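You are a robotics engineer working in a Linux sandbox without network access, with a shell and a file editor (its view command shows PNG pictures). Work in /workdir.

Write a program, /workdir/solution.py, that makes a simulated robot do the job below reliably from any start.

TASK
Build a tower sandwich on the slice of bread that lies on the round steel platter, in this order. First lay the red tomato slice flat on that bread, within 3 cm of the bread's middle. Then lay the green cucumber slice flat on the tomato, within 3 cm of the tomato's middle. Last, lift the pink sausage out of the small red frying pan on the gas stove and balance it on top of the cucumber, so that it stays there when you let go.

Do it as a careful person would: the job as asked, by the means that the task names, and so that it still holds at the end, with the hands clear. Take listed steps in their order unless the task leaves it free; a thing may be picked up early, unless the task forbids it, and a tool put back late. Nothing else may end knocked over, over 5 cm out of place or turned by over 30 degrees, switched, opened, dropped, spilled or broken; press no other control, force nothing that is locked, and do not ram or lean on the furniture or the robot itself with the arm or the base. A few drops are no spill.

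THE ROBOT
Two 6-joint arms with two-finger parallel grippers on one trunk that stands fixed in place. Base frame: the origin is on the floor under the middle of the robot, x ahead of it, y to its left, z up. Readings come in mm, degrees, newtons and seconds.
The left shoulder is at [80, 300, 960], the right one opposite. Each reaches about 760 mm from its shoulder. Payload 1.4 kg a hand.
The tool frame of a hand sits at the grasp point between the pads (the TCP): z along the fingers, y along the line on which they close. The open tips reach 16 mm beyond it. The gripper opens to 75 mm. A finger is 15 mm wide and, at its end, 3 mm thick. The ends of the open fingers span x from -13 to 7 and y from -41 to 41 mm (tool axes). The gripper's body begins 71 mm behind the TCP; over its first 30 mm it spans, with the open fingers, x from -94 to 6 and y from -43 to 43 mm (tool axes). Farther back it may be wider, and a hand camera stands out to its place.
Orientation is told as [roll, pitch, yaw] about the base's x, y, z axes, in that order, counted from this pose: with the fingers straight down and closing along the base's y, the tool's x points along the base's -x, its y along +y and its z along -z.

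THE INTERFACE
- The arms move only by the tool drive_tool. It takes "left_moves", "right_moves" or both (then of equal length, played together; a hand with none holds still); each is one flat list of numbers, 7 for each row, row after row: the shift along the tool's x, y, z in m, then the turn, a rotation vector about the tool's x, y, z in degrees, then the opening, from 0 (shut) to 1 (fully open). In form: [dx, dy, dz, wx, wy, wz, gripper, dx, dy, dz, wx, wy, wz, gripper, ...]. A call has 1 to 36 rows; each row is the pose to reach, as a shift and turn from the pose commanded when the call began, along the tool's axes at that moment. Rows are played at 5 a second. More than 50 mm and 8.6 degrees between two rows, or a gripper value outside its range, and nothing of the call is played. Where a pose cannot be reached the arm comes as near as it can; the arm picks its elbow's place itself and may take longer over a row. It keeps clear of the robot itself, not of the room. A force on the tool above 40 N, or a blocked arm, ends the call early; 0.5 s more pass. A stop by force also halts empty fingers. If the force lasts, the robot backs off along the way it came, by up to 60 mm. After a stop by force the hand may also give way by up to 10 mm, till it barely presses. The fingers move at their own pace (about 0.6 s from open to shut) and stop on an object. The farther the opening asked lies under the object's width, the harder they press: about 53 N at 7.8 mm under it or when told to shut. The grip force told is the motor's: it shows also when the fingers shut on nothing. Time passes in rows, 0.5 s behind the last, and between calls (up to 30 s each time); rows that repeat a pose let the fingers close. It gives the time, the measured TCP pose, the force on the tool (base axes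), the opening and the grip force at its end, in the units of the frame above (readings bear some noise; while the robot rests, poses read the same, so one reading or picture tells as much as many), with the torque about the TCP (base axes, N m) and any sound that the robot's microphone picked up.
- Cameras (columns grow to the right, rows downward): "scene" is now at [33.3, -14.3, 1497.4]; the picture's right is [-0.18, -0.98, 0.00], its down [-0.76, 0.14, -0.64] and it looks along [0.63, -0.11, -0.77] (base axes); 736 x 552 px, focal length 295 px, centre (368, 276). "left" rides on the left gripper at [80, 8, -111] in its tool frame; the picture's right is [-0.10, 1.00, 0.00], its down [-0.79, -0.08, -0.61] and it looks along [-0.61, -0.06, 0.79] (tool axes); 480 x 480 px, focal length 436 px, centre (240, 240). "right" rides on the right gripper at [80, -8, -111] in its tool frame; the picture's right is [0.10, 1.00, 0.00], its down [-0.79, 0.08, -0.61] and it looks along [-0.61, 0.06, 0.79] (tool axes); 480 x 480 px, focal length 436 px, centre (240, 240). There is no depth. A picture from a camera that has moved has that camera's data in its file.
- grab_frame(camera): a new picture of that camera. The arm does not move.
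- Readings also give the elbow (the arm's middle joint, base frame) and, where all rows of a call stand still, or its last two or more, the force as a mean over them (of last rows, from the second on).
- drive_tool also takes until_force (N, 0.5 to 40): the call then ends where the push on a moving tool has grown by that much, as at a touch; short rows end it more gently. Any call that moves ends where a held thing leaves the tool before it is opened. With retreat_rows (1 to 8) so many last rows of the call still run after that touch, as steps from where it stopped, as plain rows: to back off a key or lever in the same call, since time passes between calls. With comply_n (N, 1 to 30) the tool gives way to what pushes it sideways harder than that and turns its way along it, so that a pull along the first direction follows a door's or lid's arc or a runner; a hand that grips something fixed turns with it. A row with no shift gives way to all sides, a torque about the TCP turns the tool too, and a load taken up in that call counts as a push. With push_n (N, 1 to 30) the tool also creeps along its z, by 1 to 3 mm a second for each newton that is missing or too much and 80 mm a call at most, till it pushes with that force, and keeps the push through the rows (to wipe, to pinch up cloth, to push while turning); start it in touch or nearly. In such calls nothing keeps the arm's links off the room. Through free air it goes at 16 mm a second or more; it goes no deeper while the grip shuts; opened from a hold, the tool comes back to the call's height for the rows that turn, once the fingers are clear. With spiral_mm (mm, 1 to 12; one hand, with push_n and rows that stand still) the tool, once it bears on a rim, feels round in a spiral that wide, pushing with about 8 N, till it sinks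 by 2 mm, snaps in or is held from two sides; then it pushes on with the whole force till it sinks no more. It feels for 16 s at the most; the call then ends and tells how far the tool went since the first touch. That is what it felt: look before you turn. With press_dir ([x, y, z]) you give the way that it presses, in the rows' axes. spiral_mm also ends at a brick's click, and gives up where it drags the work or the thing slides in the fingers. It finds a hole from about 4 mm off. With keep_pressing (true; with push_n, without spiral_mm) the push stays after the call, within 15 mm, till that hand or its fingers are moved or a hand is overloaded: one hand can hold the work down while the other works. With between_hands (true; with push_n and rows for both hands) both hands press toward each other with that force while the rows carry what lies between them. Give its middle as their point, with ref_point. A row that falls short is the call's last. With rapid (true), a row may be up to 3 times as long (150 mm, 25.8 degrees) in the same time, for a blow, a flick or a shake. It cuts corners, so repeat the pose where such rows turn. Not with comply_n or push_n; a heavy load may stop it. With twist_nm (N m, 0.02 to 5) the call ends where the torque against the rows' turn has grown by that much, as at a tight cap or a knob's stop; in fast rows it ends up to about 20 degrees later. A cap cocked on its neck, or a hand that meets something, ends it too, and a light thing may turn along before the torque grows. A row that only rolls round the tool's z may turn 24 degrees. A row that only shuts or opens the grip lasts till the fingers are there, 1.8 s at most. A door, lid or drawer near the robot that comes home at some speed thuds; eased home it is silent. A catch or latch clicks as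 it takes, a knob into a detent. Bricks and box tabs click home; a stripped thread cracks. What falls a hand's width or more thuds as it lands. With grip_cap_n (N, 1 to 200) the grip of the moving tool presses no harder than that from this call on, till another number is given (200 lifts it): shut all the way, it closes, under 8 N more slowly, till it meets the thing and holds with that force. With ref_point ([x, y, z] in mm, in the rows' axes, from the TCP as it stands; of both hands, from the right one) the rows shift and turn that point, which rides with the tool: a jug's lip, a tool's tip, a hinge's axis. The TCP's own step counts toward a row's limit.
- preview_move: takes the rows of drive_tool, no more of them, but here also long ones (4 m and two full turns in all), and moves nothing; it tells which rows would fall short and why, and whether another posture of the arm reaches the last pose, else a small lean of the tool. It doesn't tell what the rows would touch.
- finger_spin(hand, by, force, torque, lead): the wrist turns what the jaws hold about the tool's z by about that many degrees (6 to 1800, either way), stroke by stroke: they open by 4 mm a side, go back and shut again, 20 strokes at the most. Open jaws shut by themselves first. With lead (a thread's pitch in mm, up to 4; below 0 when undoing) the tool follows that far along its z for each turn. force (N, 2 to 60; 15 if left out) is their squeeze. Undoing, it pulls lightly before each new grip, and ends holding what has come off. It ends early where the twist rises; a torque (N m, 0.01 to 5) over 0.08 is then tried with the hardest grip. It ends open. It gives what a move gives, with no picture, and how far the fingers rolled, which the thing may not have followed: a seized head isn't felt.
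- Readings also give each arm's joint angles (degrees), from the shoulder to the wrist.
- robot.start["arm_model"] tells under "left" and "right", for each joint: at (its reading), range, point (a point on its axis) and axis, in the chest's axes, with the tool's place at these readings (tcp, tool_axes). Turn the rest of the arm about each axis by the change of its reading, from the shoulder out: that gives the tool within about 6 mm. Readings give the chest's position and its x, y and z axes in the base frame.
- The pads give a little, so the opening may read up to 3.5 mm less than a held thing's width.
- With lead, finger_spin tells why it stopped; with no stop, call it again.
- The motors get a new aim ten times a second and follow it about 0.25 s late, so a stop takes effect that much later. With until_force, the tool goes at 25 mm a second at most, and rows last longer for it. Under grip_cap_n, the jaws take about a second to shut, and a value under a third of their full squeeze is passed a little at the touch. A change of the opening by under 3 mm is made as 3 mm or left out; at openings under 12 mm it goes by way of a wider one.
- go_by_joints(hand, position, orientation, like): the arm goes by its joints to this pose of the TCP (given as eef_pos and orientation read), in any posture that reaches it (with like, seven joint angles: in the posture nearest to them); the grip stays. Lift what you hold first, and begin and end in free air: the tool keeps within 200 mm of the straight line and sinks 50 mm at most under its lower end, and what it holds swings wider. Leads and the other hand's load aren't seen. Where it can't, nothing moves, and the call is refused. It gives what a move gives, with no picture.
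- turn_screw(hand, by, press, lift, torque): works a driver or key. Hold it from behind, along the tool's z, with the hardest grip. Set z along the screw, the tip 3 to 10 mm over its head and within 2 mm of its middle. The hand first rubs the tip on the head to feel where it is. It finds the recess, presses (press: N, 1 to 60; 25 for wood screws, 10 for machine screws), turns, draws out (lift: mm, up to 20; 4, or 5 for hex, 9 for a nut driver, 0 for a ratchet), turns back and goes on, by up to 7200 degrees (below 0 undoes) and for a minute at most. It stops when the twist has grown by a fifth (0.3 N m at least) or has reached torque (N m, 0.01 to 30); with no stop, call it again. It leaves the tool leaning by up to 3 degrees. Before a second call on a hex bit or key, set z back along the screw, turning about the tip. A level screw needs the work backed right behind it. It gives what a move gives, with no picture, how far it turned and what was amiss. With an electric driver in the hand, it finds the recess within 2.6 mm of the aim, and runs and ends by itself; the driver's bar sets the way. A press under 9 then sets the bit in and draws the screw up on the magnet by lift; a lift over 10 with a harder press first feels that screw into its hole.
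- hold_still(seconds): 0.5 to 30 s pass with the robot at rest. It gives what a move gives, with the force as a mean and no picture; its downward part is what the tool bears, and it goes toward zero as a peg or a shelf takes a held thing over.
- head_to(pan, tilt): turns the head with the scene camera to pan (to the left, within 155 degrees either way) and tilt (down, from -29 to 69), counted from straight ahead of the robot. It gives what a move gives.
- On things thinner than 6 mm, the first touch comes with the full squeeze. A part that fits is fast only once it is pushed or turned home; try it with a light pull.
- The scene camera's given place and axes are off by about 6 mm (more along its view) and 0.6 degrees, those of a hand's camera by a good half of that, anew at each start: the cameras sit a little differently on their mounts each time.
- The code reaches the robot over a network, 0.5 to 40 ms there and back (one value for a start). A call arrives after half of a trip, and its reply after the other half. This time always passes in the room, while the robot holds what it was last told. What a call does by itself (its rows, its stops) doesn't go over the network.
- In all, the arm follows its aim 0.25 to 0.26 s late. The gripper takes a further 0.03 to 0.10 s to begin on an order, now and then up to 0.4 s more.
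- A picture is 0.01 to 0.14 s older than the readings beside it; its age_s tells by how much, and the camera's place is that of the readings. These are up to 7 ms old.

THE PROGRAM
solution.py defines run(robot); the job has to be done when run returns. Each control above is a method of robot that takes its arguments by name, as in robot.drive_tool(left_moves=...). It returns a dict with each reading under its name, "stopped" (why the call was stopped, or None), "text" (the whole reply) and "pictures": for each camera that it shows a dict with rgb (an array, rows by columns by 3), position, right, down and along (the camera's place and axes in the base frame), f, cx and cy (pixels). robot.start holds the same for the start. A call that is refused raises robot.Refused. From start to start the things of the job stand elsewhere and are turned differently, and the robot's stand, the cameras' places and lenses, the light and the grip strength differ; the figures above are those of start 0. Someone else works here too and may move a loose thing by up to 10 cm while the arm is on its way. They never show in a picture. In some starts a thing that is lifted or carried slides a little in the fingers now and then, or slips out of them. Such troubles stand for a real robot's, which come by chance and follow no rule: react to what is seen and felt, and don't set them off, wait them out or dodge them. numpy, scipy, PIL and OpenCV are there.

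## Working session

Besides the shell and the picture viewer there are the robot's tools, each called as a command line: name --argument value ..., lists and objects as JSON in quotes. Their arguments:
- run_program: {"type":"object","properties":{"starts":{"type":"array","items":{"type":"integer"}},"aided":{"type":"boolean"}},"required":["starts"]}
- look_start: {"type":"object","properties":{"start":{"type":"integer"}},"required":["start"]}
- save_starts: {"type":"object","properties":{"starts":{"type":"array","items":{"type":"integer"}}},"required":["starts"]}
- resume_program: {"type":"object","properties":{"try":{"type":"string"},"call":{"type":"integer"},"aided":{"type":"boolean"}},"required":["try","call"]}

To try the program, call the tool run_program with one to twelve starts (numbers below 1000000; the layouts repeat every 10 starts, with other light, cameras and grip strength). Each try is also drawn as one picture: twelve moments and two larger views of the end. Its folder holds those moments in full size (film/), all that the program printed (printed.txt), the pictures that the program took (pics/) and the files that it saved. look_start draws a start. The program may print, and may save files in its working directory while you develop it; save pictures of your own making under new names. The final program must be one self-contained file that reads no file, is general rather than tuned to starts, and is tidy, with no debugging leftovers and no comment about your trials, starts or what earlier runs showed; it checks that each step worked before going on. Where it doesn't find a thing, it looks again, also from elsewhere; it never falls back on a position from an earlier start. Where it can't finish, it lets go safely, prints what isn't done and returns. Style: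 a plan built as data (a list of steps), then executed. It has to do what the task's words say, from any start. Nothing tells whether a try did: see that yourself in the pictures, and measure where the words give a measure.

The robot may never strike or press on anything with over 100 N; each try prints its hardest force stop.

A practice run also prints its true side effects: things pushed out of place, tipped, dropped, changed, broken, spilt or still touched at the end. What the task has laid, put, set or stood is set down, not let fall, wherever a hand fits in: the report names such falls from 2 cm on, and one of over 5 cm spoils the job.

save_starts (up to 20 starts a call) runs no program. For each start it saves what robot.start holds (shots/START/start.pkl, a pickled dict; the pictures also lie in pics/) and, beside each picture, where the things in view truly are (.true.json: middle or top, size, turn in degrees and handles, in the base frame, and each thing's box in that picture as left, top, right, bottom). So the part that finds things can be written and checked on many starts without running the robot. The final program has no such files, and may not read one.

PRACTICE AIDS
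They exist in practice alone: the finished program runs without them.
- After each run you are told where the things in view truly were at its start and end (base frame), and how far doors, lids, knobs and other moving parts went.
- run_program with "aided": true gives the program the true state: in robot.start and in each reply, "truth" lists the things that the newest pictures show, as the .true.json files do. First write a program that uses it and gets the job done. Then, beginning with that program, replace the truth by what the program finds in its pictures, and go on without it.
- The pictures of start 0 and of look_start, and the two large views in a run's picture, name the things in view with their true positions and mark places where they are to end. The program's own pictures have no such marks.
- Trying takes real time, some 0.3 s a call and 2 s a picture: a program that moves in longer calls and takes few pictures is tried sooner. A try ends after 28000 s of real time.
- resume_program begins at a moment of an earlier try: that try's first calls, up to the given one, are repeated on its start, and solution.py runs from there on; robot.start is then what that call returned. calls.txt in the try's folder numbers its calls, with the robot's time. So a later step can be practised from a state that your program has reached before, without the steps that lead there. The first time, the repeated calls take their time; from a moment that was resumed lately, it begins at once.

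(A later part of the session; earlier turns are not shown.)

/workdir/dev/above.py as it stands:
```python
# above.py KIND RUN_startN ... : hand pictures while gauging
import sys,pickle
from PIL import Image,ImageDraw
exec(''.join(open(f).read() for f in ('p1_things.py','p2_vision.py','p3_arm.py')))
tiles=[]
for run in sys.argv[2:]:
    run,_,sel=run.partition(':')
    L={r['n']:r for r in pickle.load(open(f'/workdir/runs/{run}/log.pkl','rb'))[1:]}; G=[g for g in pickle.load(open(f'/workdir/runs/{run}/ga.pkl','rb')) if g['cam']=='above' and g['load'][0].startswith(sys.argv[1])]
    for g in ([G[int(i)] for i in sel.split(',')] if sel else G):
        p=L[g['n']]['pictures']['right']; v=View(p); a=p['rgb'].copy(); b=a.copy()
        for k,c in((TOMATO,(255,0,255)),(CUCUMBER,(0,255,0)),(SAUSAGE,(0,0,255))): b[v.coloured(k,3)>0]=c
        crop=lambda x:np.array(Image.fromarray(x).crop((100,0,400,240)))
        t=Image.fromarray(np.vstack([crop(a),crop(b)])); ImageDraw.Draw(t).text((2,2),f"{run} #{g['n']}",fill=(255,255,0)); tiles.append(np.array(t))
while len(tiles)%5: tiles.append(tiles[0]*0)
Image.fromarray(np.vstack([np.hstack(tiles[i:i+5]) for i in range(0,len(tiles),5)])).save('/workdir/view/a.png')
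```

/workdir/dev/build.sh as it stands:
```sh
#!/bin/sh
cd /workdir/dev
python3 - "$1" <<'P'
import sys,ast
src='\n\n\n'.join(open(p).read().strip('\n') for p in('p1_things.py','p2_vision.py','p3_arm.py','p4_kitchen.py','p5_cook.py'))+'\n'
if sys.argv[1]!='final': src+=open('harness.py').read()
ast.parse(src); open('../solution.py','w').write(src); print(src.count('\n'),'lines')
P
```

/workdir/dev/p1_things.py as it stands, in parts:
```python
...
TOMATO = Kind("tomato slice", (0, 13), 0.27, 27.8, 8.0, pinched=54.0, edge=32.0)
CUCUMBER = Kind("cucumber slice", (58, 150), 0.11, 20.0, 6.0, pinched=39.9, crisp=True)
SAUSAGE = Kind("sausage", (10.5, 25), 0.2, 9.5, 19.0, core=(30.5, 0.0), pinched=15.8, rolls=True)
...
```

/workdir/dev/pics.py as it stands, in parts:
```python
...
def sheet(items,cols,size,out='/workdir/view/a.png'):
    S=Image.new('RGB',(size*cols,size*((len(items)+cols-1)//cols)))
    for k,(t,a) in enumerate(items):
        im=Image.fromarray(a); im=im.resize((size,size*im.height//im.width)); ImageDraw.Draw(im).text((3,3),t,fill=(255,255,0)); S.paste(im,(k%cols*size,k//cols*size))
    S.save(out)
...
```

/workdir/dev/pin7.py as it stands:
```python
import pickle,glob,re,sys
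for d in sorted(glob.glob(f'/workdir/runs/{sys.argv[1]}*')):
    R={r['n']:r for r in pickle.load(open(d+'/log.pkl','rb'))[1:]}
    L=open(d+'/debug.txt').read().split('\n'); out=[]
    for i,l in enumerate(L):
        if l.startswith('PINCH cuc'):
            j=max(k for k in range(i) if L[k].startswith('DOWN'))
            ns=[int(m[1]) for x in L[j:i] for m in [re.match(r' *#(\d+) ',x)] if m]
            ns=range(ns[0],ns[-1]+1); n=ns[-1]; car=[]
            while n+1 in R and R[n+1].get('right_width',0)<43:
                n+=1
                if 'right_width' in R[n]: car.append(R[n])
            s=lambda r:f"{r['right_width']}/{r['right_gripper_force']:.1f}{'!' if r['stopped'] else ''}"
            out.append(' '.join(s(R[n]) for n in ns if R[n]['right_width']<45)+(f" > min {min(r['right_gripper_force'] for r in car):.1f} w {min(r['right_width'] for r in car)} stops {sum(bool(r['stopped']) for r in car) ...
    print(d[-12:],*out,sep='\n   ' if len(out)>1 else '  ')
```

```bash
cd /workdir/dev; python3 pin7.py 067; cat ../runs/067*/printed.txt
```

```text
067_start631
   43.0/0.1 40.3/2.4 40.3/2.2 > min 1.7 w 40.3 stops 0
   43.4/0.5 40.7/0.7 40.7/2.0 > min 0.8 w 40.7 stops 0
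   42.7/0.1 40.1/2.2 40.1/2.7 > min 1.9 w 40.1 stops 0
   43.2/0.1 40.5/2.1 40.5/1.9 > min 0.9 w 40.5 stops 0
   43.6/0.0 40.7/1.3 40.7/1.3 42.7/0.2 40.1/2.7 40.1/2.6 > min 1.7 w 40.1 stops 0
   43.2/0.1 40.5/1.6 40.5/2.1 > min 1.2 w 40.5 stops 0
   43.6/0.2 40.9/0.6 40.9/1.6 > min 0.5 w 40.9 stops 0
   43.0/0.0 40.3/2.1 40.3/1.8 > min 1.3 w 40.3 stops 0
067_start632
   43.0/0.0 40.5/2.7 40.5/2.1 > min 1.9 w 40.5 stops 0
   43.4/0.0 40.7/2.2 40.7/1.7 > min 1.3 w 40.7 stops 0
   43.6/0.1 40.9/2.1 40.9/1.4 42.7/0.0 40.1/2.6 40.1/2.8 > min 1.9 w 40.1 stops 0
   43.0/0.0 40.5/2.3 40.5/1.5 42.7/0.1 40.1/3.2 40.1/2.6 > min 2.4 w 40.1 stops 0
   43.2/1.0 40.7/2.4 40.7/2.6 > min 1.2 w 40.5 stops 0
   43.6/0.5 40.7/1.8 40.7/1.2 42.7/0.0 40.1/2.1 40.1/2.4 > min 1.8 w 40.1 stops 0
   43.4/0.0 40.7/1.6 40.7/1.7 > min 1.2 w 40.7 stops 0
   42.7/0.2 40.1/2.4 40.1/2.1 > min 2.4 w 40.1 stops 0
067_start633
   43.0/0.1 40.3/2.4 40.3/2.3 > min 1.5 w 40.3 stops 0
   43.5/0.1 40.8/0.8 40.8/1.3 42.9/0.1 40.2/2.0 40.2/1.8 > min 1.9 w 40.2 stops 0
   43.2/0.4 40.5/2.0 40.5/2.0 > min 1.3 w 40.5 stops 0
   43.4/0.1 40.6/1.7 40.6/1.7 > min 0.9 w 40.6 stops 0
   43.5/0.1 40.8/1.1 40.8/2.1 > min 0.5 w 40.8 stops 0
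   42.9/0.1 40.2/2.4 40.2/2.4 > min 2.0 w 40.2 stops 0
   43.0/0.1 40.3/1.6 40.3/2.1 > min 1.4 w 40.3 stops 0
   43.4/0.1 40.6/1.2 40.6/1.1 42.6/0.1 40.0/2.6 40.0/2.3 > min 2.2 w 40.0 stops 0
067_start635
   43.0/0.0 40.2/2.0 40.2/2.3 > min 2.2 w 40.2 stops 0
   43.4/0.3 40.6/2.0 40.6/1.9 > min 1.3 w 40.6 stops 0
   43.8/0.3 40.9/1.7 40.9/1.3 42.7/0.1 40.2/2.5 40.2/3.0 > min 2.0 w 40.2 stops 0
   43.0/0.1 40.6/1.6 40.6/2.7 > min 1.6 w 40.6 stops 0
   43.4/0.3 40.9/1.6 40.9/2.1 > min 1.3 w 40.9 stops 0
   42.7/0.0 40.2/3.1 40.2/2.7 > min 2.7 w 40.2 stops 0
   43.0/0.1 40.6/2.1 40.6/2.1 > min 1.7 w 40.6 stops 0
   43.8/0.0 40.9/2.0 40.9/1.7 > min 0.9 w 40.9 stops 0
067_start638
   42.9/0.1 40.5/3.0 40.5/2.6 > min 2.1 w 40.5 stops 0
   43.2/0.1 40.8/2.9 40.5/2.5 > min 1.6 w 40.5 stops 0
   43.5/0.3 40.8/1.8 40.8/1.9 > min 1.2 w 40.8 stops 0
   42.6/0.1 40.2/2.5 40.2/3.4 > min 2.4 w 40.2 stops 0
   42.9/0.2 40.5/2.9 40.5/2.6 > min 1.8 w 40.5 stops 0
   43.2/0.0 40.5/1.8 40.5/2.0 > min 1.6 w 40.5 stops 0
   43.5/0.1 40.8/1.8 40.8/1.4 42.6/0.1 40.2/3.2 40.2/3.5 > min 1.9 w 40.2 stops 0
   43.2/0.0 40.5/2.4 40.5/2.2 > min 1.7 w 40.5 stops 0
```

```bash
cd /workdir/dev; sed -i 's/pinched=39.9, crisp=True/pinched=39.7, crisp=True/' p1_things.py; ./build.sh final; awk 'length>120' ../solution.py | wc -l; diff final_062.py ../solution.py
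```

```text
1338 lines
0
28,29c28,30
<     The fingers hold it, without harm, at the opening `pinched`. From its mirror image in the steel
<     a `pale` thing is told by its brightness, a vivid one by the least contrast at its `edge`.
---
>     The fingers hold it, without harm, at the opening `pinched`; a `crisp` thing breaks just under that.
>     From its mirror image in the steel a `pale` thing is told by its brightness, a vivid one by the
>     least contrast at its `edge`.
37a39
>     crisp: bool = False
62c64
< CUCUMBER = Kind("cucumber slice", (58, 150), 0.11, 20.0, 6.0, pinched=39.9)
---
> CUCUMBER = Kind("cucumber slice", (58, 150), 0.11, 20.0, 6.0, pinched=39.7, crisp=True)
402,403c404,405
< FULL_OPENING, FINGER_STEP = 75.0, 3.2
< LEAST_GRIP, FIRM_GRIP = 0.55, 2.2
---
> FULL_OPENING, FINGER_STEP, SHORT_STEP = 75.0, 3.2, 2.15
> LEAST_GRIP, SURE_GRIP, FIRM_GRIP = 0.55, 1.5, 2.2
561c563,578
<         """Closes the fingers on a soft thing, only as far as it takes to hold it; tells if they do."""
---
>         """Closes the fingers on a soft thing, only as far as it takes to hold it; tells if they do.
> 
>         A crisp thing is taken afresh, a hair tighter each time, till the fingers are sure of it.
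>         """
>         for tighter in np.arange(0, 3, 0.5) if kind.crisp else [0]:
>             self.close_to(kind.pinched - tighter, gently=kind.crisp)
>             if self.squeeze > SURE_GRIP:
>                 break
>         return any(self.holds() for _ in range(2)) and self.width < kind.pinched + 2 * FINGER_STEP
> 
>     def close_to(self, opening, gently):
>         """Closes the fingers step by step to this opening, unless they meet something firm before.
> 
>         Asked for less than a thing's width, they press on after the touch. To end `gently`, the last
>         step is asked too short: the gripper makes it a whole one, and leaves it at that.
>         """
563c580
<             self.set_opening(kind.pinched + steps * FINGER_STEP)
---
>             self.set_opening(self.width - SHORT_STEP if gently and not steps else opening + steps * FINGER_STEP)
568d584
<         return any(self.holds() for _ in range(2)) and self.width < kind.pinched + 2 * FINGER_STEP
```

run_program --starts '[1020,1021,1022,1023,1024,1025,1026,1027,1028,1029]'

```text
start 1020: the program ran to its end; ended at 219 s after 159 calls; force stops 0; side effects: none; picture: runs/068_start1020/film.png
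truly, at the start (base frame, mm): slice of tomato middle [410.0, -439.0, 804.0], turned 165.0 degrees; slice of bread middle [468.0, -27.0, 824.0]; slice of cucumber middle [420.0, -220.0, 817.0], turned 180.0 degrees; sausage middle [738.0, -348.0, 903.0]; steel platter middle [468.0, -25.0, 825.0], turned 180.0 degrees; jug lid middle [452.0, -680.0, 980.0], turned 180.0 degrees; chopping board middle [463.0, -88.0, 807.0], turned 180.0 degrees; drink jug middle [452.0, -680.0, 883.0], turned 180.0 degrees; drip tray middle [629.0, 46.0, 915.0], turned 180.0 degrees; left press dial middle [611.0, 150.0, 864.0], turned to 0.0 degrees (shut 0.0, open 240.0); right press dial middle [611.0, -115.0, 864.0], turned to 0.0 degrees (shut 0.0, open 240.0); stove knob middle [604.0, -575.0, 846.0], turned to 0.0 degrees (shut 0.0, open 150.0); cartridge lever middle [605.0, -507.0, 828.0], slid to 30.0 (shut 0.0, open 30.0); griddle dial middle [553.0, -795.0, 925.0], turned to 0.0 degrees (shut 0.0, open 240.0)
truly, at the end (base frame, mm): slice of tomato middle [465.0, -28.0, 834.0], turned -145.0 degrees; slice of bread middle [468.0, -27.0, 824.0]; slice of cucumber middle [460.0, -29.0, 841.0], turned -174.0 degrees; sausage middle [461.0, -24.0, 855.0]; jug lid middle [452.0, -680.0, 980.0], turned 180.0 degrees; drink jug middle [452.0, -680.0, 883.0], turned 180.0 degrees
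truly, parts that move: left press dial turns from 0 (shut) to 240 (open) degrees: 0 at the start, 0 to 0 on the way, 0 at the end; right press dial turns from 0 (shut) to 240 (open) degrees: 0 at the start, 0 to 0 on the way, 0 at the end; stove knob turns from 0 (shut) to 150 (open) degrees: 0 at the start, 0 to 0 on the way, 0 at the end; cartridge lever slides from 0 (shut) to 30 (open) mm: 30 at the start, 30 to 30 on the way, 30 at the end; griddle dial turns from 0 (shut) to 240 (open) degrees: 0 at the start, 0 to 0 on the way, 0 at the end; left press lid turns from 0 (shut) to 42 (open) degrees: 17.5 at the start, 17.5 to 17.5 on the way, 17.5 at the end; right press lid turns from 0 (shut) to 42 (open) degrees: 20.5 at the start, 20.5 to 20.5 on the way, 20.5 at the end; cartridge cover turns from 0 (shut) to 92 (open) degrees: -0 at the start, -0 to -0 on the way, -0 at the end
The tomato slice lies on the bread.
The cucumber slice lies on the tomato slice.
The sausage lies on the cucumber slice.

start 1021: the program ran to its end; ended at 222 s after 158 calls; force stops 0; side effects: none; picture: runs/068_start1021/film.png
truly, at the start (base frame, mm): slice of tomato middle [452.0, -552.0, 804.0], turned 112.0 degrees; slice of bread middle [468.0, -27.0, 824.0]; slice of cucumber middle [420.0, -220.0, 817.0], turned 180.0 degrees; sausage middle [738.0, -348.0, 903.0]; steel platter middle [468.0, -25.0, 825.0], turned 180.0 degrees; chopping board middle [463.0, -88.0, 807.0], turned 180.0 degrees; right press dial middle [611.0, -115.0, 864.0], turned to 0.0 degrees (shut 0.0, open 240.0); drip tray middle [629.0, 46.0, 915.0], turned 180.0 degrees; left press dial middle [611.0, 150.0, 864.0], turned to 0.0 degrees (shut 0.0, open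 240.0); red frying pan middle [651.0, -320.0, 920.0], turned 174.0 degrees
truly, at the end (base frame, mm): slice of tomato middle [471.0, -25.0, 834.0], turned -132.0 degrees; slice of bread middle [469.0, -27.0, 824.0]; slice of cucumber middle [479.0, -21.0, 841.0], turned 165.0 degrees; sausage middle [476.0, -29.0, 854.0]; jug lid middle [452.0, -680.0, 980.0], turned 180.0 degrees; drink jug middle [452.0, -680.0, 883.0], turned 180.0 degrees
truly, parts that move: right press dial turns from 0 (shut) to 240 (open) degrees: 0 at the start, 0 to 0 on the way, 0 at the end; left press dial turns from 0 (shut) to 240 (open) degrees: 0 at the start, 0 to 0 on the way, 0 at the end; left press lid turns from 0 (shut) to 42 (open) degrees: 17.5 at the start, 17.5 to 17.5 on the way, 17.5 at the end; cartridge lever slides from 0 (shut) to 30 (open) mm: 30 at the start, 30 to 30 on the way, 30 at the end; stove knob turns from 0 (shut) to 150 (open) degrees: 0 at the start, 0 to 0 on the way, 0 at the end; griddle dial turns from 0 (shut) to 240 (open) degrees: 0 at the start, 0 to 0 on the way, 0 at the end; cartridge cover turns from 0 (shut) to 92 (open) degrees: -0 at the start, -0 to -0 on the way, -0 at the end; right press lid turns from 0 (shut) to 42 (open) degrees: 20.5 at the start, 20.5 to 20.5 on the way, 20.5 at the end
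The tomato slice lies on the bread.
The cucumber slice lies on the tomato slice.
The sausage lies on the cucumber slice.

start 1022: the program ran to its end; ended at 214 s after 155 calls; force stops 0; side effects: none; picture: runs/068_start1022/film.png
truly, at the start (base frame, mm): slice of tomato middle [363.0, -488.0, 804.0], turned 42.0 degrees; slice of bread middle [368.0, -27.0, 824.0]; slice of cucumber middle [320.0, -220.0, 817.0], turned 180.0 degrees; sausage middle [638.0, -348.0, 903.0]; chopping board middle [363.0, -88.0, 807.0], turned 180.0 degrees; right press dial middle [511.0, -115.0, 864.0], turned to 0.0 degrees (shut 0.0, open 240.0); steel platter middle [368.0, -25.0, 825.0], turned 180.0 degrees; left press dial middle [511.0, 150.0, 864.0], turned to 0.0 degrees (shut 0.0, open 240.0); red frying pan middle [551.0, -320.0, 920.0], turned 174.0 degrees; drip tray middle [529.0, 46.0, 915.0], turned 180.0 degrees; slice of bread middle [618.0, 113.0, 1004.0]; slice of bread middle [619.0, 114.0, 991.0]; slice of bread middle [619.0, 113.0, 979.0]; slice of bread middle [619.0, 113.0, 966.0]; cartridge lever middle [505.0, -507.0, 828.0], slid to 30.0 (shut 0.0, open 30.0); slice of bread middle [562.0, 537.0, 810.0]
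truly, at the end (base frame, mm): slice of tomato middle [368.0, -27.0, 834.0], turned 116.0 degrees; slice of bread middle [368.0, -27.0, 824.0]; slice of cucumber middle [376.0, -20.0, 841.0], turned 151.0 degrees; sausage middle [368.0, -24.0, 854.0]; jug lid middle [352.0, -680.0, 980.0], turned 180.0 degrees; drink jug middle [352.0, -680.0, 883.0], turned 180.0 degrees; right counter drawer middle [404.0, 647.0, 676.0], slid to 0.0 (shut 0.0, open 380.0)
truly, parts that move: right press dial turns from 0 (shut) to 240 (open) degrees: 0 at the start, 0 to 0 on the way, 0 at the end; left press dial turns from 0 (shut) to 240 (open) degrees: 0 at the start, 0 to 0 on the way, 0 at the end; cartridge lever slides from 0 (shut) to 30 (open) mm: 30 at the start, 30 to 30 on the way, 30 at the end; stove knob turns from 0 (shut) to 150 (open) degrees: 0 at the start, 0 to 0 on the way, 0 at the end; right press lid turns from 0 (shut) to 42 (open) degrees: 20.5 at the start, 20.5 to 20.5 on the way, 20.5 at the end; right counter drawer slides from 0 (shut) to 380 (open) mm: 0 at the start, 0 to 0 on the way, 0 at the end; left press lid turns from 0 (shut) to 42 (open) degrees: 17.5 at the start, 17.5 to 17.5 on the way, 17.5 at the end; cartridge cover turns from 0 (shut) to 92 (open) degrees: -0 at the start, -0 to -0 on the way, -0 at the end
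The tomato slice lies on the bread.
The cucumber slice lies on the tomato slice.
The sausage lies on the cucumber slice.

start 1023: the program ran to its end; ended at 216 s after 155 calls; force stops 0; side effects: none; picture: runs/068_start1023/film.png
truly, at the start (base frame, mm): slice of tomato middle [360.0, -377.0, 804.0], turned 162.0 degrees; slice of bread middle [368.0, -27.0, 824.0]; slice of cucumber middle [320.0, -220.0, 817.0], turned 180.0 degrees; sausage middle [638.0, -348.0, 903.0]; steel platter middle [368.0, -25.0, 825.0], turned 180.0 degrees; chopping board middle [363.0, -88.0, 807.0], turned 180.0 degrees; right press dial middle [511.0, -115.0, 864.0], turned to 0.0 degrees (shut 0.0, open 240.0); drip tray middle [529.0, 46.0, 915.0], turned 180.0 degrees; left press dial middle [511.0, 150.0, 864.0], turned to 0.0 degrees (shut 0.0, open 240.0); red frying pan middle [551.0, -320.0, 920.0], turned 174.0 degrees; cartridge lever middle [505.0, -507.0, 828.0], slid to 30.0 (shut 0.0, open 30.0); gas stove middle [651.0, -429.0, 844.0], turned 180.0 degrees; stove knob middle [504.0, -575.0, 846.0], turned to 0.0 degrees (shut 0.0, open 150.0); right press lid middle [720.0, -78.0, 1058.0], turned to 20.5 degrees (shut 0.0, open 42.0)
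truly, at the end (base frame, mm): slice of tomato middle [368.0, -27.0, 834.0], turned -107.0 degrees; slice of bread middle [368.0, -27.0, 824.0]; slice of cucumber middle [369.0, -27.0, 841.0], turned 156.0 degrees; sausage middle [370.0, -27.0, 854.0]; jug lid middle [352.0, -680.0, 980.0], turned 180.0 degrees; drink jug middle [352.0, -680.0, 883.0], turned 180.0 degrees; right counter drawer middle [404.0, 647.0, 676.0], slid to 0.0 (shut 0.0, open 380.0)
truly, parts that move: right press dial turns from 0 (shut) to 240 (open) degrees: 0 at the start, 0 to 0 on the way, 0 at the end; left press dial turns from 0 (shut) to 240 (open) degrees: 0 at the start, 0 to 0 on the way, 0 at the end; cartridge lever slides from 0 (shut) to 30 (open) mm: 30 at the start, 30 to 30 on the way, 30 at the end; stove knob turns from 0 (shut) to 150 (open) degrees: 0 at the start, 0 to 0 on the way, 0 at the end; right press lid turns from 0 (shut) to 42 (open) degrees: 20.5 at the start, 20.5 to 20.5 on the way, 20.5 at the end; right counter drawer slides from 0 (shut) to 380 (open) mm: 0 at the start, 0 to 0 on the way, 0 at the end; left press lid turns from 0 (shut) to 42 (open) degrees: 17.5 at the start, 17.5 to 17.5 on the way, 17.5 at the end; cartridge cover turns from 0 (shut) to 92 (open) degrees: -0 at the start, -0 to -0 on the way, -0 at the end
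The tomato slice lies on the bread.
The cucumber slice lies on the tomato slice.
The sausage lies on the cucumber slice.

start 1024: the program ran to its end; ended at 220 s after 156 calls; force stops 0; side effects: none; picture: runs/068_start1024/film.png
truly, at the start (base frame, mm): slice of tomato middle [491.0, -456.0, 804.0], turned -46.0 degrees; slice of bread middle [468.0, 23.0, 824.0]; slice of cucumber middle [420.0, -170.0, 817.0], turned 180.0 degrees; sausage middle [738.0, -298.0, 903.0]; steel platter middle [468.0, 25.0, 825.0], turned 180.0 degrees; chopping board middle [463.0, -38.0, 807.0], turned 180.0 degrees; right press dial middle [611.0, -65.0, 864.0], turned to 0.0 degrees (shut 0.0, open 240.0); drip tray middle [629.0, 96.0, 915.0], turned 180.0 degrees; red frying pan middle [651.0, -270.0, 920.0], turned 174.0 degrees
truly, at the end (base frame, mm): slice of tomato middle [467.0, 27.0, 834.0], turned 13.0 degrees; slice of bread middle [468.0, 23.0, 824.0]; slice of cucumber middle [461.0, 27.0, 841.0], turned -178.0 degrees; sausage middle [460.0, 29.0, 855.0]; jug lid middle [452.0, -630.0, 980.0], turned 180.0 degrees; drink jug middle [452.0, -630.0, 883.0], turned 180.0 degrees
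truly, parts that move: right press dial turns from 0 (shut) to 240 (open) degrees: 0 at the start, 0 to 0 on the way, 0 at the end; left press dial turns from 0 (shut) to 240 (open) degrees: 0 at the start, 0 to 0 on the way, 0 at the end; left press lid turns from 0 (shut) to 42 (open) degrees: 17.5 at the start, 17.5 to 17.5 on the way, 17.5 at the end; cartridge lever slides from 0 (shut) to 30 (open) mm: 30 at the start, 30 to 30 on the way, 30 at the end; stove knob turns from 0 (shut) to 150 (open) degrees: 0 at the start, 0 to 0 on the way, 0 at the end; cartridge cover turns from 0 (shut) to 92 (open) degrees: -0 at the start, -0 to -0 on the way, -0 at the end; griddle dial turns from 0 (shut) to 240 (open) degrees: 0 at the start, 0 to 0 on the way, 0 at the end; right press lid turns from 0 (shut) to 42 (open) degrees: 20.5 at the start, 20.5 to 20.5 on the way, 20.5 at the end
The tomato slice lies on the bread.
The cucumber slice lies on the tomato slice.
The sausage lies on the cucumber slice.

start 1025: the program ran to its end; ended at 210 s after 145 calls; force stops 0; side effects: none; picture: runs/068_start1025/film.png
truly, at the start (base frame, mm): slice of tomato middle [412.0, -505.0, 804.0], turned -79.0 degrees; slice of bread middle [468.0, -27.0, 824.0]; slice of cucumber middle [420.0, -220.0, 817.0], turned 180.0 degrees; sausage middle [738.0, -348.0, 903.0]; steel platter middle [468.0, -25.0, 825.0], turned 180.0 degrees; chopping board middle [463.0, -88.0, 807.0], turned 180.0 degrees; drip tray middle [629.0, 46.0, 915.0], turned 180.0 degrees; right press dial middle [611.0, -115.0, 864.0], turned to 0.0 degrees (shut 0.0, open 240.0); red frying pan middle [651.0, -320.0, 920.0], turned 174.0 degrees; drink jug middle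 [452.0, -680.0, 883.0], turned 180.0 degrees
truly, at the end (base frame, mm): slice of tomato middle [468.0, -28.0, 834.0], turned -24.0 degrees; slice of bread middle [468.0, -27.0, 824.0]; slice of cucumber middle [471.0, -24.0, 841.0], turned 166.0 degrees; sausage middle [466.0, -30.0, 854.0]; jug lid middle [452.0, -680.0, 980.0], turned 180.0 degrees; drink jug middle [452.0, -680.0, 883.0], turned 180.0 degrees
truly, parts that move: right press dial turns from 0 (shut) to 240 (open) degrees: 0 at the start, 0 to 0 on the way, 0 at the end; left press dial turns from 0 (shut) to 240 (open) degrees: 0 at the start, 0 to 0 on the way, 0 at the end; left press lid turns from 0 (shut) to 42 (open) degrees: 17.5 at the start, 17.5 to 17.5 on the way, 17.5 at the end; cartridge lever slides from 0 (shut) to 30 (open) mm: 30 at the start, 30 to 30 on the way, 30 at the end; stove knob turns from 0 (shut) to 150 (open) degrees: 0 at the start, 0 to 0 on the way, 0 at the end; griddle dial turns from 0 (shut) to 240 (open) degrees: 0 at the start, 0 to 0 on the way, 0 at the end; right press lid turns from 0 (shut) to 42 (open) degrees: 20.5 at the start, 20.5 to 20.5 on the way, 20.5 at the end; cartridge cover turns from 0 (shut) to 92 (open) degrees: -0 at the start, -0 to -0 on the way, -0 at the end
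The tomato slice lies on the bread.
The cucumber slice lies on the tomato slice.
The sausage lies on the cucumber slice.

start 1026: the program ran to its end; ended at 217 s after 154 calls; force stops 0; side effects: none; picture: runs/068_start1026/film.png
truly, at the start (base frame, mm): slice of tomato middle [381.0, -441.0, 804.0], turned -97.0 degrees; slice of bread middle [418.0, 23.0, 824.0]; slice of cucumber middle [370.0, -170.0, 817.0], turned 180.0 degrees; steel platter middle [418.0, 25.0, 825.0], turned 180.0 degrees; chopping board middle [413.0, -38.0, 807.0], turned 180.0 degrees; drip tray middle [579.0, 96.0, 915.0], turned 180.0 degrees; right press dial middle [561.0, -65.0, 864.0], turned to 0.0 degrees (shut 0.0, open 240.0); left press dial middle [561.0, 200.0, 864.0], turned to 0.0 degrees (shut 0.0, open 240.0); red frying pan middle [601.0, -270.0, 920.0], turned 174.0 degrees; cartridge lever middle [555.0, -457.0, 828.0], slid to 30.0 (shut 0.0, open 30.0)
truly, at the end (base frame, mm): slice of tomato middle [416.0, 26.0, 834.0], turned -34.0 degrees; slice of bread middle [418.0, 23.0, 824.0]; slice of cucumber middle [411.0, 24.0, 841.0], turned -175.0 degrees; sausage middle [410.0, 31.0, 855.0]; jug lid middle [402.0, -630.0, 980.0], turned 180.0 degrees; drink jug middle [402.0, -630.0, 883.0], turned 180.0 degrees
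truly, parts that move: right press dial turns from 0 (shut) to 240 (open) degrees: 0 at the start, 0 to 0 on the way, 0 at the end; left press dial turns from 0 (shut) to 240 (open) degrees: 0 at the start, 0 to 0 on the way, 0 at the end; cartridge lever slides from 0 (shut) to 30 (open) mm: 30 at the start, 30 to 30 on the way, 30 at the end; left press lid turns from 0 (shut) to 42 (open) degrees: 17.5 at the start, 17.5 to 17.5 on the way, 17.5 at the end; stove knob turns from 0 (shut) to 150 (open) degrees: 0 at the start, 0 to 0 on the way, 0 at the end; cartridge cover turns from 0 (shut) to 92 (open) degrees: -0 at the start, -0 to -0 on the way, -0 at the end; right press lid turns from 0 (shut) to 42 (open) degrees: 20.5 at the start, 20.5 to 20.5 on the way, 20.5 at the end
The tomato slice lies on the bread.
The cucumber slice lies on the tomato slice.
The sausage lies on the cucumber slice.

start 1027: the program ran to its end; ended at 224 s after 158 calls; force stops 0; side effects: none; picture: runs/068_start1027/film.png
truly, at the start (base frame, mm): slice of tomato middle [473.0, -439.0, 804.0], turned 19.0 degrees; slice of bread middle [418.0, 23.0, 824.0]; slice of cucumber middle [370.0, -170.0, 817.0], turned 180.0 degrees; steel platter middle [418.0, 25.0, 825.0], turned 180.0 degrees; chopping board middle [413.0, -38.0, 807.0], turned 180.0 degrees; drip tray middle [579.0, 96.0, 915.0], turned 180.0 degrees; right press dial middle [561.0, -65.0, 864.0], turned to 0.0 degrees (shut 0.0, open 240.0); left press dial middle [561.0, 200.0, 864.0], turned to 0.0 degrees (shut 0.0, open 240.0); red frying pan middle [601.0, -270.0, 920.0], turned 174.0 degrees; cartridge lever middle [555.0, -457.0, 828.0], slid to 30.0 (shut 0.0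, open 30.0)
truly, at the end (base frame, mm): slice of tomato middle [418.0, 23.0, 834.0], turned 61.0 degrees; slice of bread middle [418.0, 23.0, 824.0]; slice of cucumber middle [416.0, 22.0, 841.0], turned 178.0 degrees; sausage middle [415.0, 23.0, 855.0]; jug lid middle [402.0, -630.0, 980.0], turned 180.0 degrees; drink jug middle [402.0, -630.0, 883.0], turned 180.0 degrees
truly, parts that move: right press dial turns from 0 (shut) to 240 (open) degrees: 0 at the start, 0 to 0 on the way, 0 at the end; left press dial turns from 0 (shut) to 240 (open) degrees: 0 at the start, 0 to 0 on the way, 0 at the end; cartridge lever slides from 0 (shut) to 30 (open) mm: 30 at the start, 30 to 30 on the way, 30 at the end; left press lid turns from 0 (shut) to 42 (open) degrees: 17.5 at the start, 17.5 to 17.5 on the way, 17.5 at the end; stove knob turns from 0 (shut) to 150 (open) degrees: 0 at the start, 0 to 0 on the way, 0 at the end; cartridge cover turns from 0 (shut) to 92 (open) degrees: -0 at the start, -0 to -0 on the way, -0 at the end; griddle dial turns from 0 (shut) to 240 (open) degrees: 0 at the start, 0 to 0 on the way, 0 at the end; right press lid turns from 0 (shut) to 42 (open) degrees: 20.5 at the start, 20.5 to 20.5 on the way, 20.5 at the end
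The tomato slice lies on the bread.
The cucumber slice lies on the tomato slice.
The sausage lies on the cucumber slice.

start 1028: the program ran to its end; ended at 220 s after 159 calls; force stops 0; side effects: none; picture: runs/068_start1028/film.png
truly, at the start (base frame, mm): slice of tomato middle [224.0, -364.0, 804.0], turned 73.0 degrees; slice of bread middle [318.0, 23.0, 824.0]; slice of cucumber middle [270.0, -170.0, 817.0], turned 180.0 degrees; sausage middle [588.0, -298.0, 903.0]; steel platter middle [318.0, 25.0, 825.0], turned 180.0 degrees; chopping board middle [313.0, -38.0, 807.0], turned 180.0 degrees; drip tray middle [479.0, 96.0, 915.0], turned 180.0 degrees; right press dial middle [461.0, -65.0, 864.0], turned to 0.0 degrees (shut 0.0, open 240.0); red frying pan middle [501.0, -270.0, 920.0], turned 174.0 degrees; left press dial middle [461.0, 200.0, 864.0], turned to 0.0 degrees (shut 0.0, open 240.0); stove knob middle [454.0, -525.0, 846.0], turned to 0.0 degrees (shut 0.0, open 150.0); gas stove middle [601.0, -379.0, 844.0], turned 180.0 degrees; drink jug middle [302.0, -630.0, 883.0], turned 180.0 degrees; right press lid middle [670.0, -28.0, 1058.0], turned to 20.5 degrees (shut 0.0, open 42.0); cartridge cover middle [600.0, -521.0, 883.0], turned to -0.0 degrees (shut 0.0, open 92.0); left press lid middle [667.0, 216.0, 1051.0], turned to 17.5 degrees (shut 0.0, open 42.0)
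truly, at the end (base frame, mm): slice of tomato middle [316.0, 22.0, 834.0], turned 127.0 degrees; slice of bread middle [318.0, 23.0, 824.0]; slice of cucumber middle [315.0, 24.0, 841.0], turned 159.0 degrees; sausage middle [312.0, 29.0, 855.0]; jug lid middle [302.0, -630.0, 980.0], turned 180.0 degrees; drink jug middle [302.0, -630.0, 883.0], turned 180.0 degrees; griddle dial middle [403.0, -745.0, 925.0], turned to 0.0 degrees (shut 0.0, open 240.0); stove knob middle [454.0, -525.0, 846.0], turned to 0.0 degrees (shut 0.0, open 150.0); steel dish middle [307.0, -805.0, 825.0], turned -160.0 degrees; steel dish middle [308.0, -805.0, 816.0], turned 180.0 degrees; slice of bread middle [512.0, 587.0, 810.0]; cartridge lever middle [455.0, -457.0, 828.0], slid to 30.0 (shut 0.0, open 30.0); milk pan middle [435.0, -710.0, 1077.0], turned -176.0 degrees
truly, parts that move: right press dial turns from 0 (shut) to 240 (open) degrees: 0 at the start, 0 to 0 on the way, 0 at the end; left press dial turns from 0 (shut) to 240 (open) degrees: 0 at the start, 0 to 0 on the way, 0 at the end; stove knob turns from 0 (shut) to 150 (open) degrees: 0 at the start, 0 to 0 on the way, 0 at the end; right press lid turns from 0 (shut) to 42 (open) degrees: 20.5 at the start, 20.5 to 20.5 on the way, 20.5 at the end; cartridge cover turns from 0 (shut) to 92 (open) degrees: -0 at the start, -0 to -0 on the way, -0 at the end; left press lid turns from 0 (shut) to 42 (open) degrees: 17.5 at the start, 17.5 to 17.5 on the way, 17.5 at the end; right counter drawer slides from 0 (shut) to 380 (open) mm: 0 at the start, 0 to 0 on the way, 0 at the end; griddle dial turns from 0 (shut) to 240 (open) degrees: 0 at the start, 0 to 0 on the way, 0 at the end
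The tomato slice lies on the bread.
The cucumber slice lies on the tomato slice.
The sausage lies on the cucumber slice.

start 1029: the program ran to its end; ended at 211 s after 152 calls; force stops 0; side effects: none; picture: runs/068_start1029/film.png
truly, at the start (base frame, mm): slice of tomato middle [343.0, -414.0, 804.0], turned 128.0 degrees; slice of bread middle [368.0, -27.0, 824.0]; slice of cucumber middle [320.0, -220.0, 817.0], turned 180.0 degrees; sausage middle [638.0, -348.0, 903.0]; steel platter middle [368.0, -25.0, 825.0], turned 180.0 degrees; chopping board middle [363.0, -88.0, 807.0], turned 180.0 degrees; drip tray middle [529.0, 46.0, 915.0], turned 180.0 degrees; right press dial middle [511.0, -115.0, 864.0], turned to 0.0 degrees (shut 0.0, open 240.0); left press dial middle [511.0, 150.0, 864.0], turned to 0.0 degrees (shut 0.0, open 240.0); red frying pan middle [551.0, -320.0, 920.0], turned 174.0 degrees; cartridge lever middle [505.0, -507.0, 828.0], slid to 30.0 (shut 0.0, open 30.0); gas stove middle [651.0, -429.0, 844.0], turned 180.0 degrees; stove knob middle [504.0, -575.0, 846.0], turned to 0.0 degrees (shut 0.0, open 150.0); right press lid middle [720.0, -78.0, 1058.0], turned to 20.5 degrees (shut 0.0, open 42.0)
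truly, at the end (base frame, mm): slice of tomato middle [366.0, -25.0, 834.0], turned -165.0 degrees; slice of bread middle [369.0, -27.0, 824.0]; slice of cucumber middle [364.0, -22.0, 841.0], turned 153.0 degrees; sausage middle [360.0, -16.0, 855.0]; jug lid middle [352.0, -680.0, 980.0], turned 180.0 degrees; drink jug middle [352.0, -680.0, 883.0], turned 180.0 degrees; right counter drawer middle [404.0, 647.0, 676.0], slid to 0.0 (shut 0.0, open 380.0)
truly, parts that move: right press dial turns from 0 (shut) to 240 (open) degrees: 0 at the start, 0 to 0 on the way, 0 at the end; left press dial turns from 0 (shut) to 240 (open) degrees: 0 at the start, 0 to 0 on the way, 0 at the end; cartridge lever slides from 0 (shut) to 30 (open) mm: 30 at the start, 30 to 30 on the way, 30 at the end; stove knob turns from 0 (shut) to 150 (open) degrees: 0 at the start, 0 to 0 on the way, 0 at the end; right press lid turns from 0 (shut) to 42 (open) degrees: 20.5 at the start, 20.5 to 20.5 on the way, 20.5 at the end; right counter drawer slides from 0 (shut) to 380 (open) mm: 0 at the start, 0 to 0 on the way, 0 at the end; left press lid turns from 0 (shut) to 42 (open) degrees: 17.5 at the start, 17.5 to 17.5 on the way, 17.5 at the end; cartridge cover turns from 0 (shut) to 92 (open) degrees: -0 at the start, -0 to -0 on the way, -0 at the end
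The tomato slice lies on the bread.
The cucumber slice lies on the tomato slice.
The sausage lies on the cucumber slice.
```

```bash
cd /workdir; cp solution.py dev/final_068.py; for p in 1 2 3 4 5; do cp dev/p${p}_*.py dev/p${p}_068.txt; done; cd dev; python3 - <<'E'
import glob,numpy as np,pics
from PIL import Image
it=[]
for d in sorted(glob.glob('/workdir/runs/068_*')):
    f=sorted(glob.glob(d+'/pics/*_right.png'))[-1]
    it.append((d[-4:],np.array(Image.open(f).convert('RGB'))))
pics.sheet(it,5,260)
E
```

```text
(no output)
```

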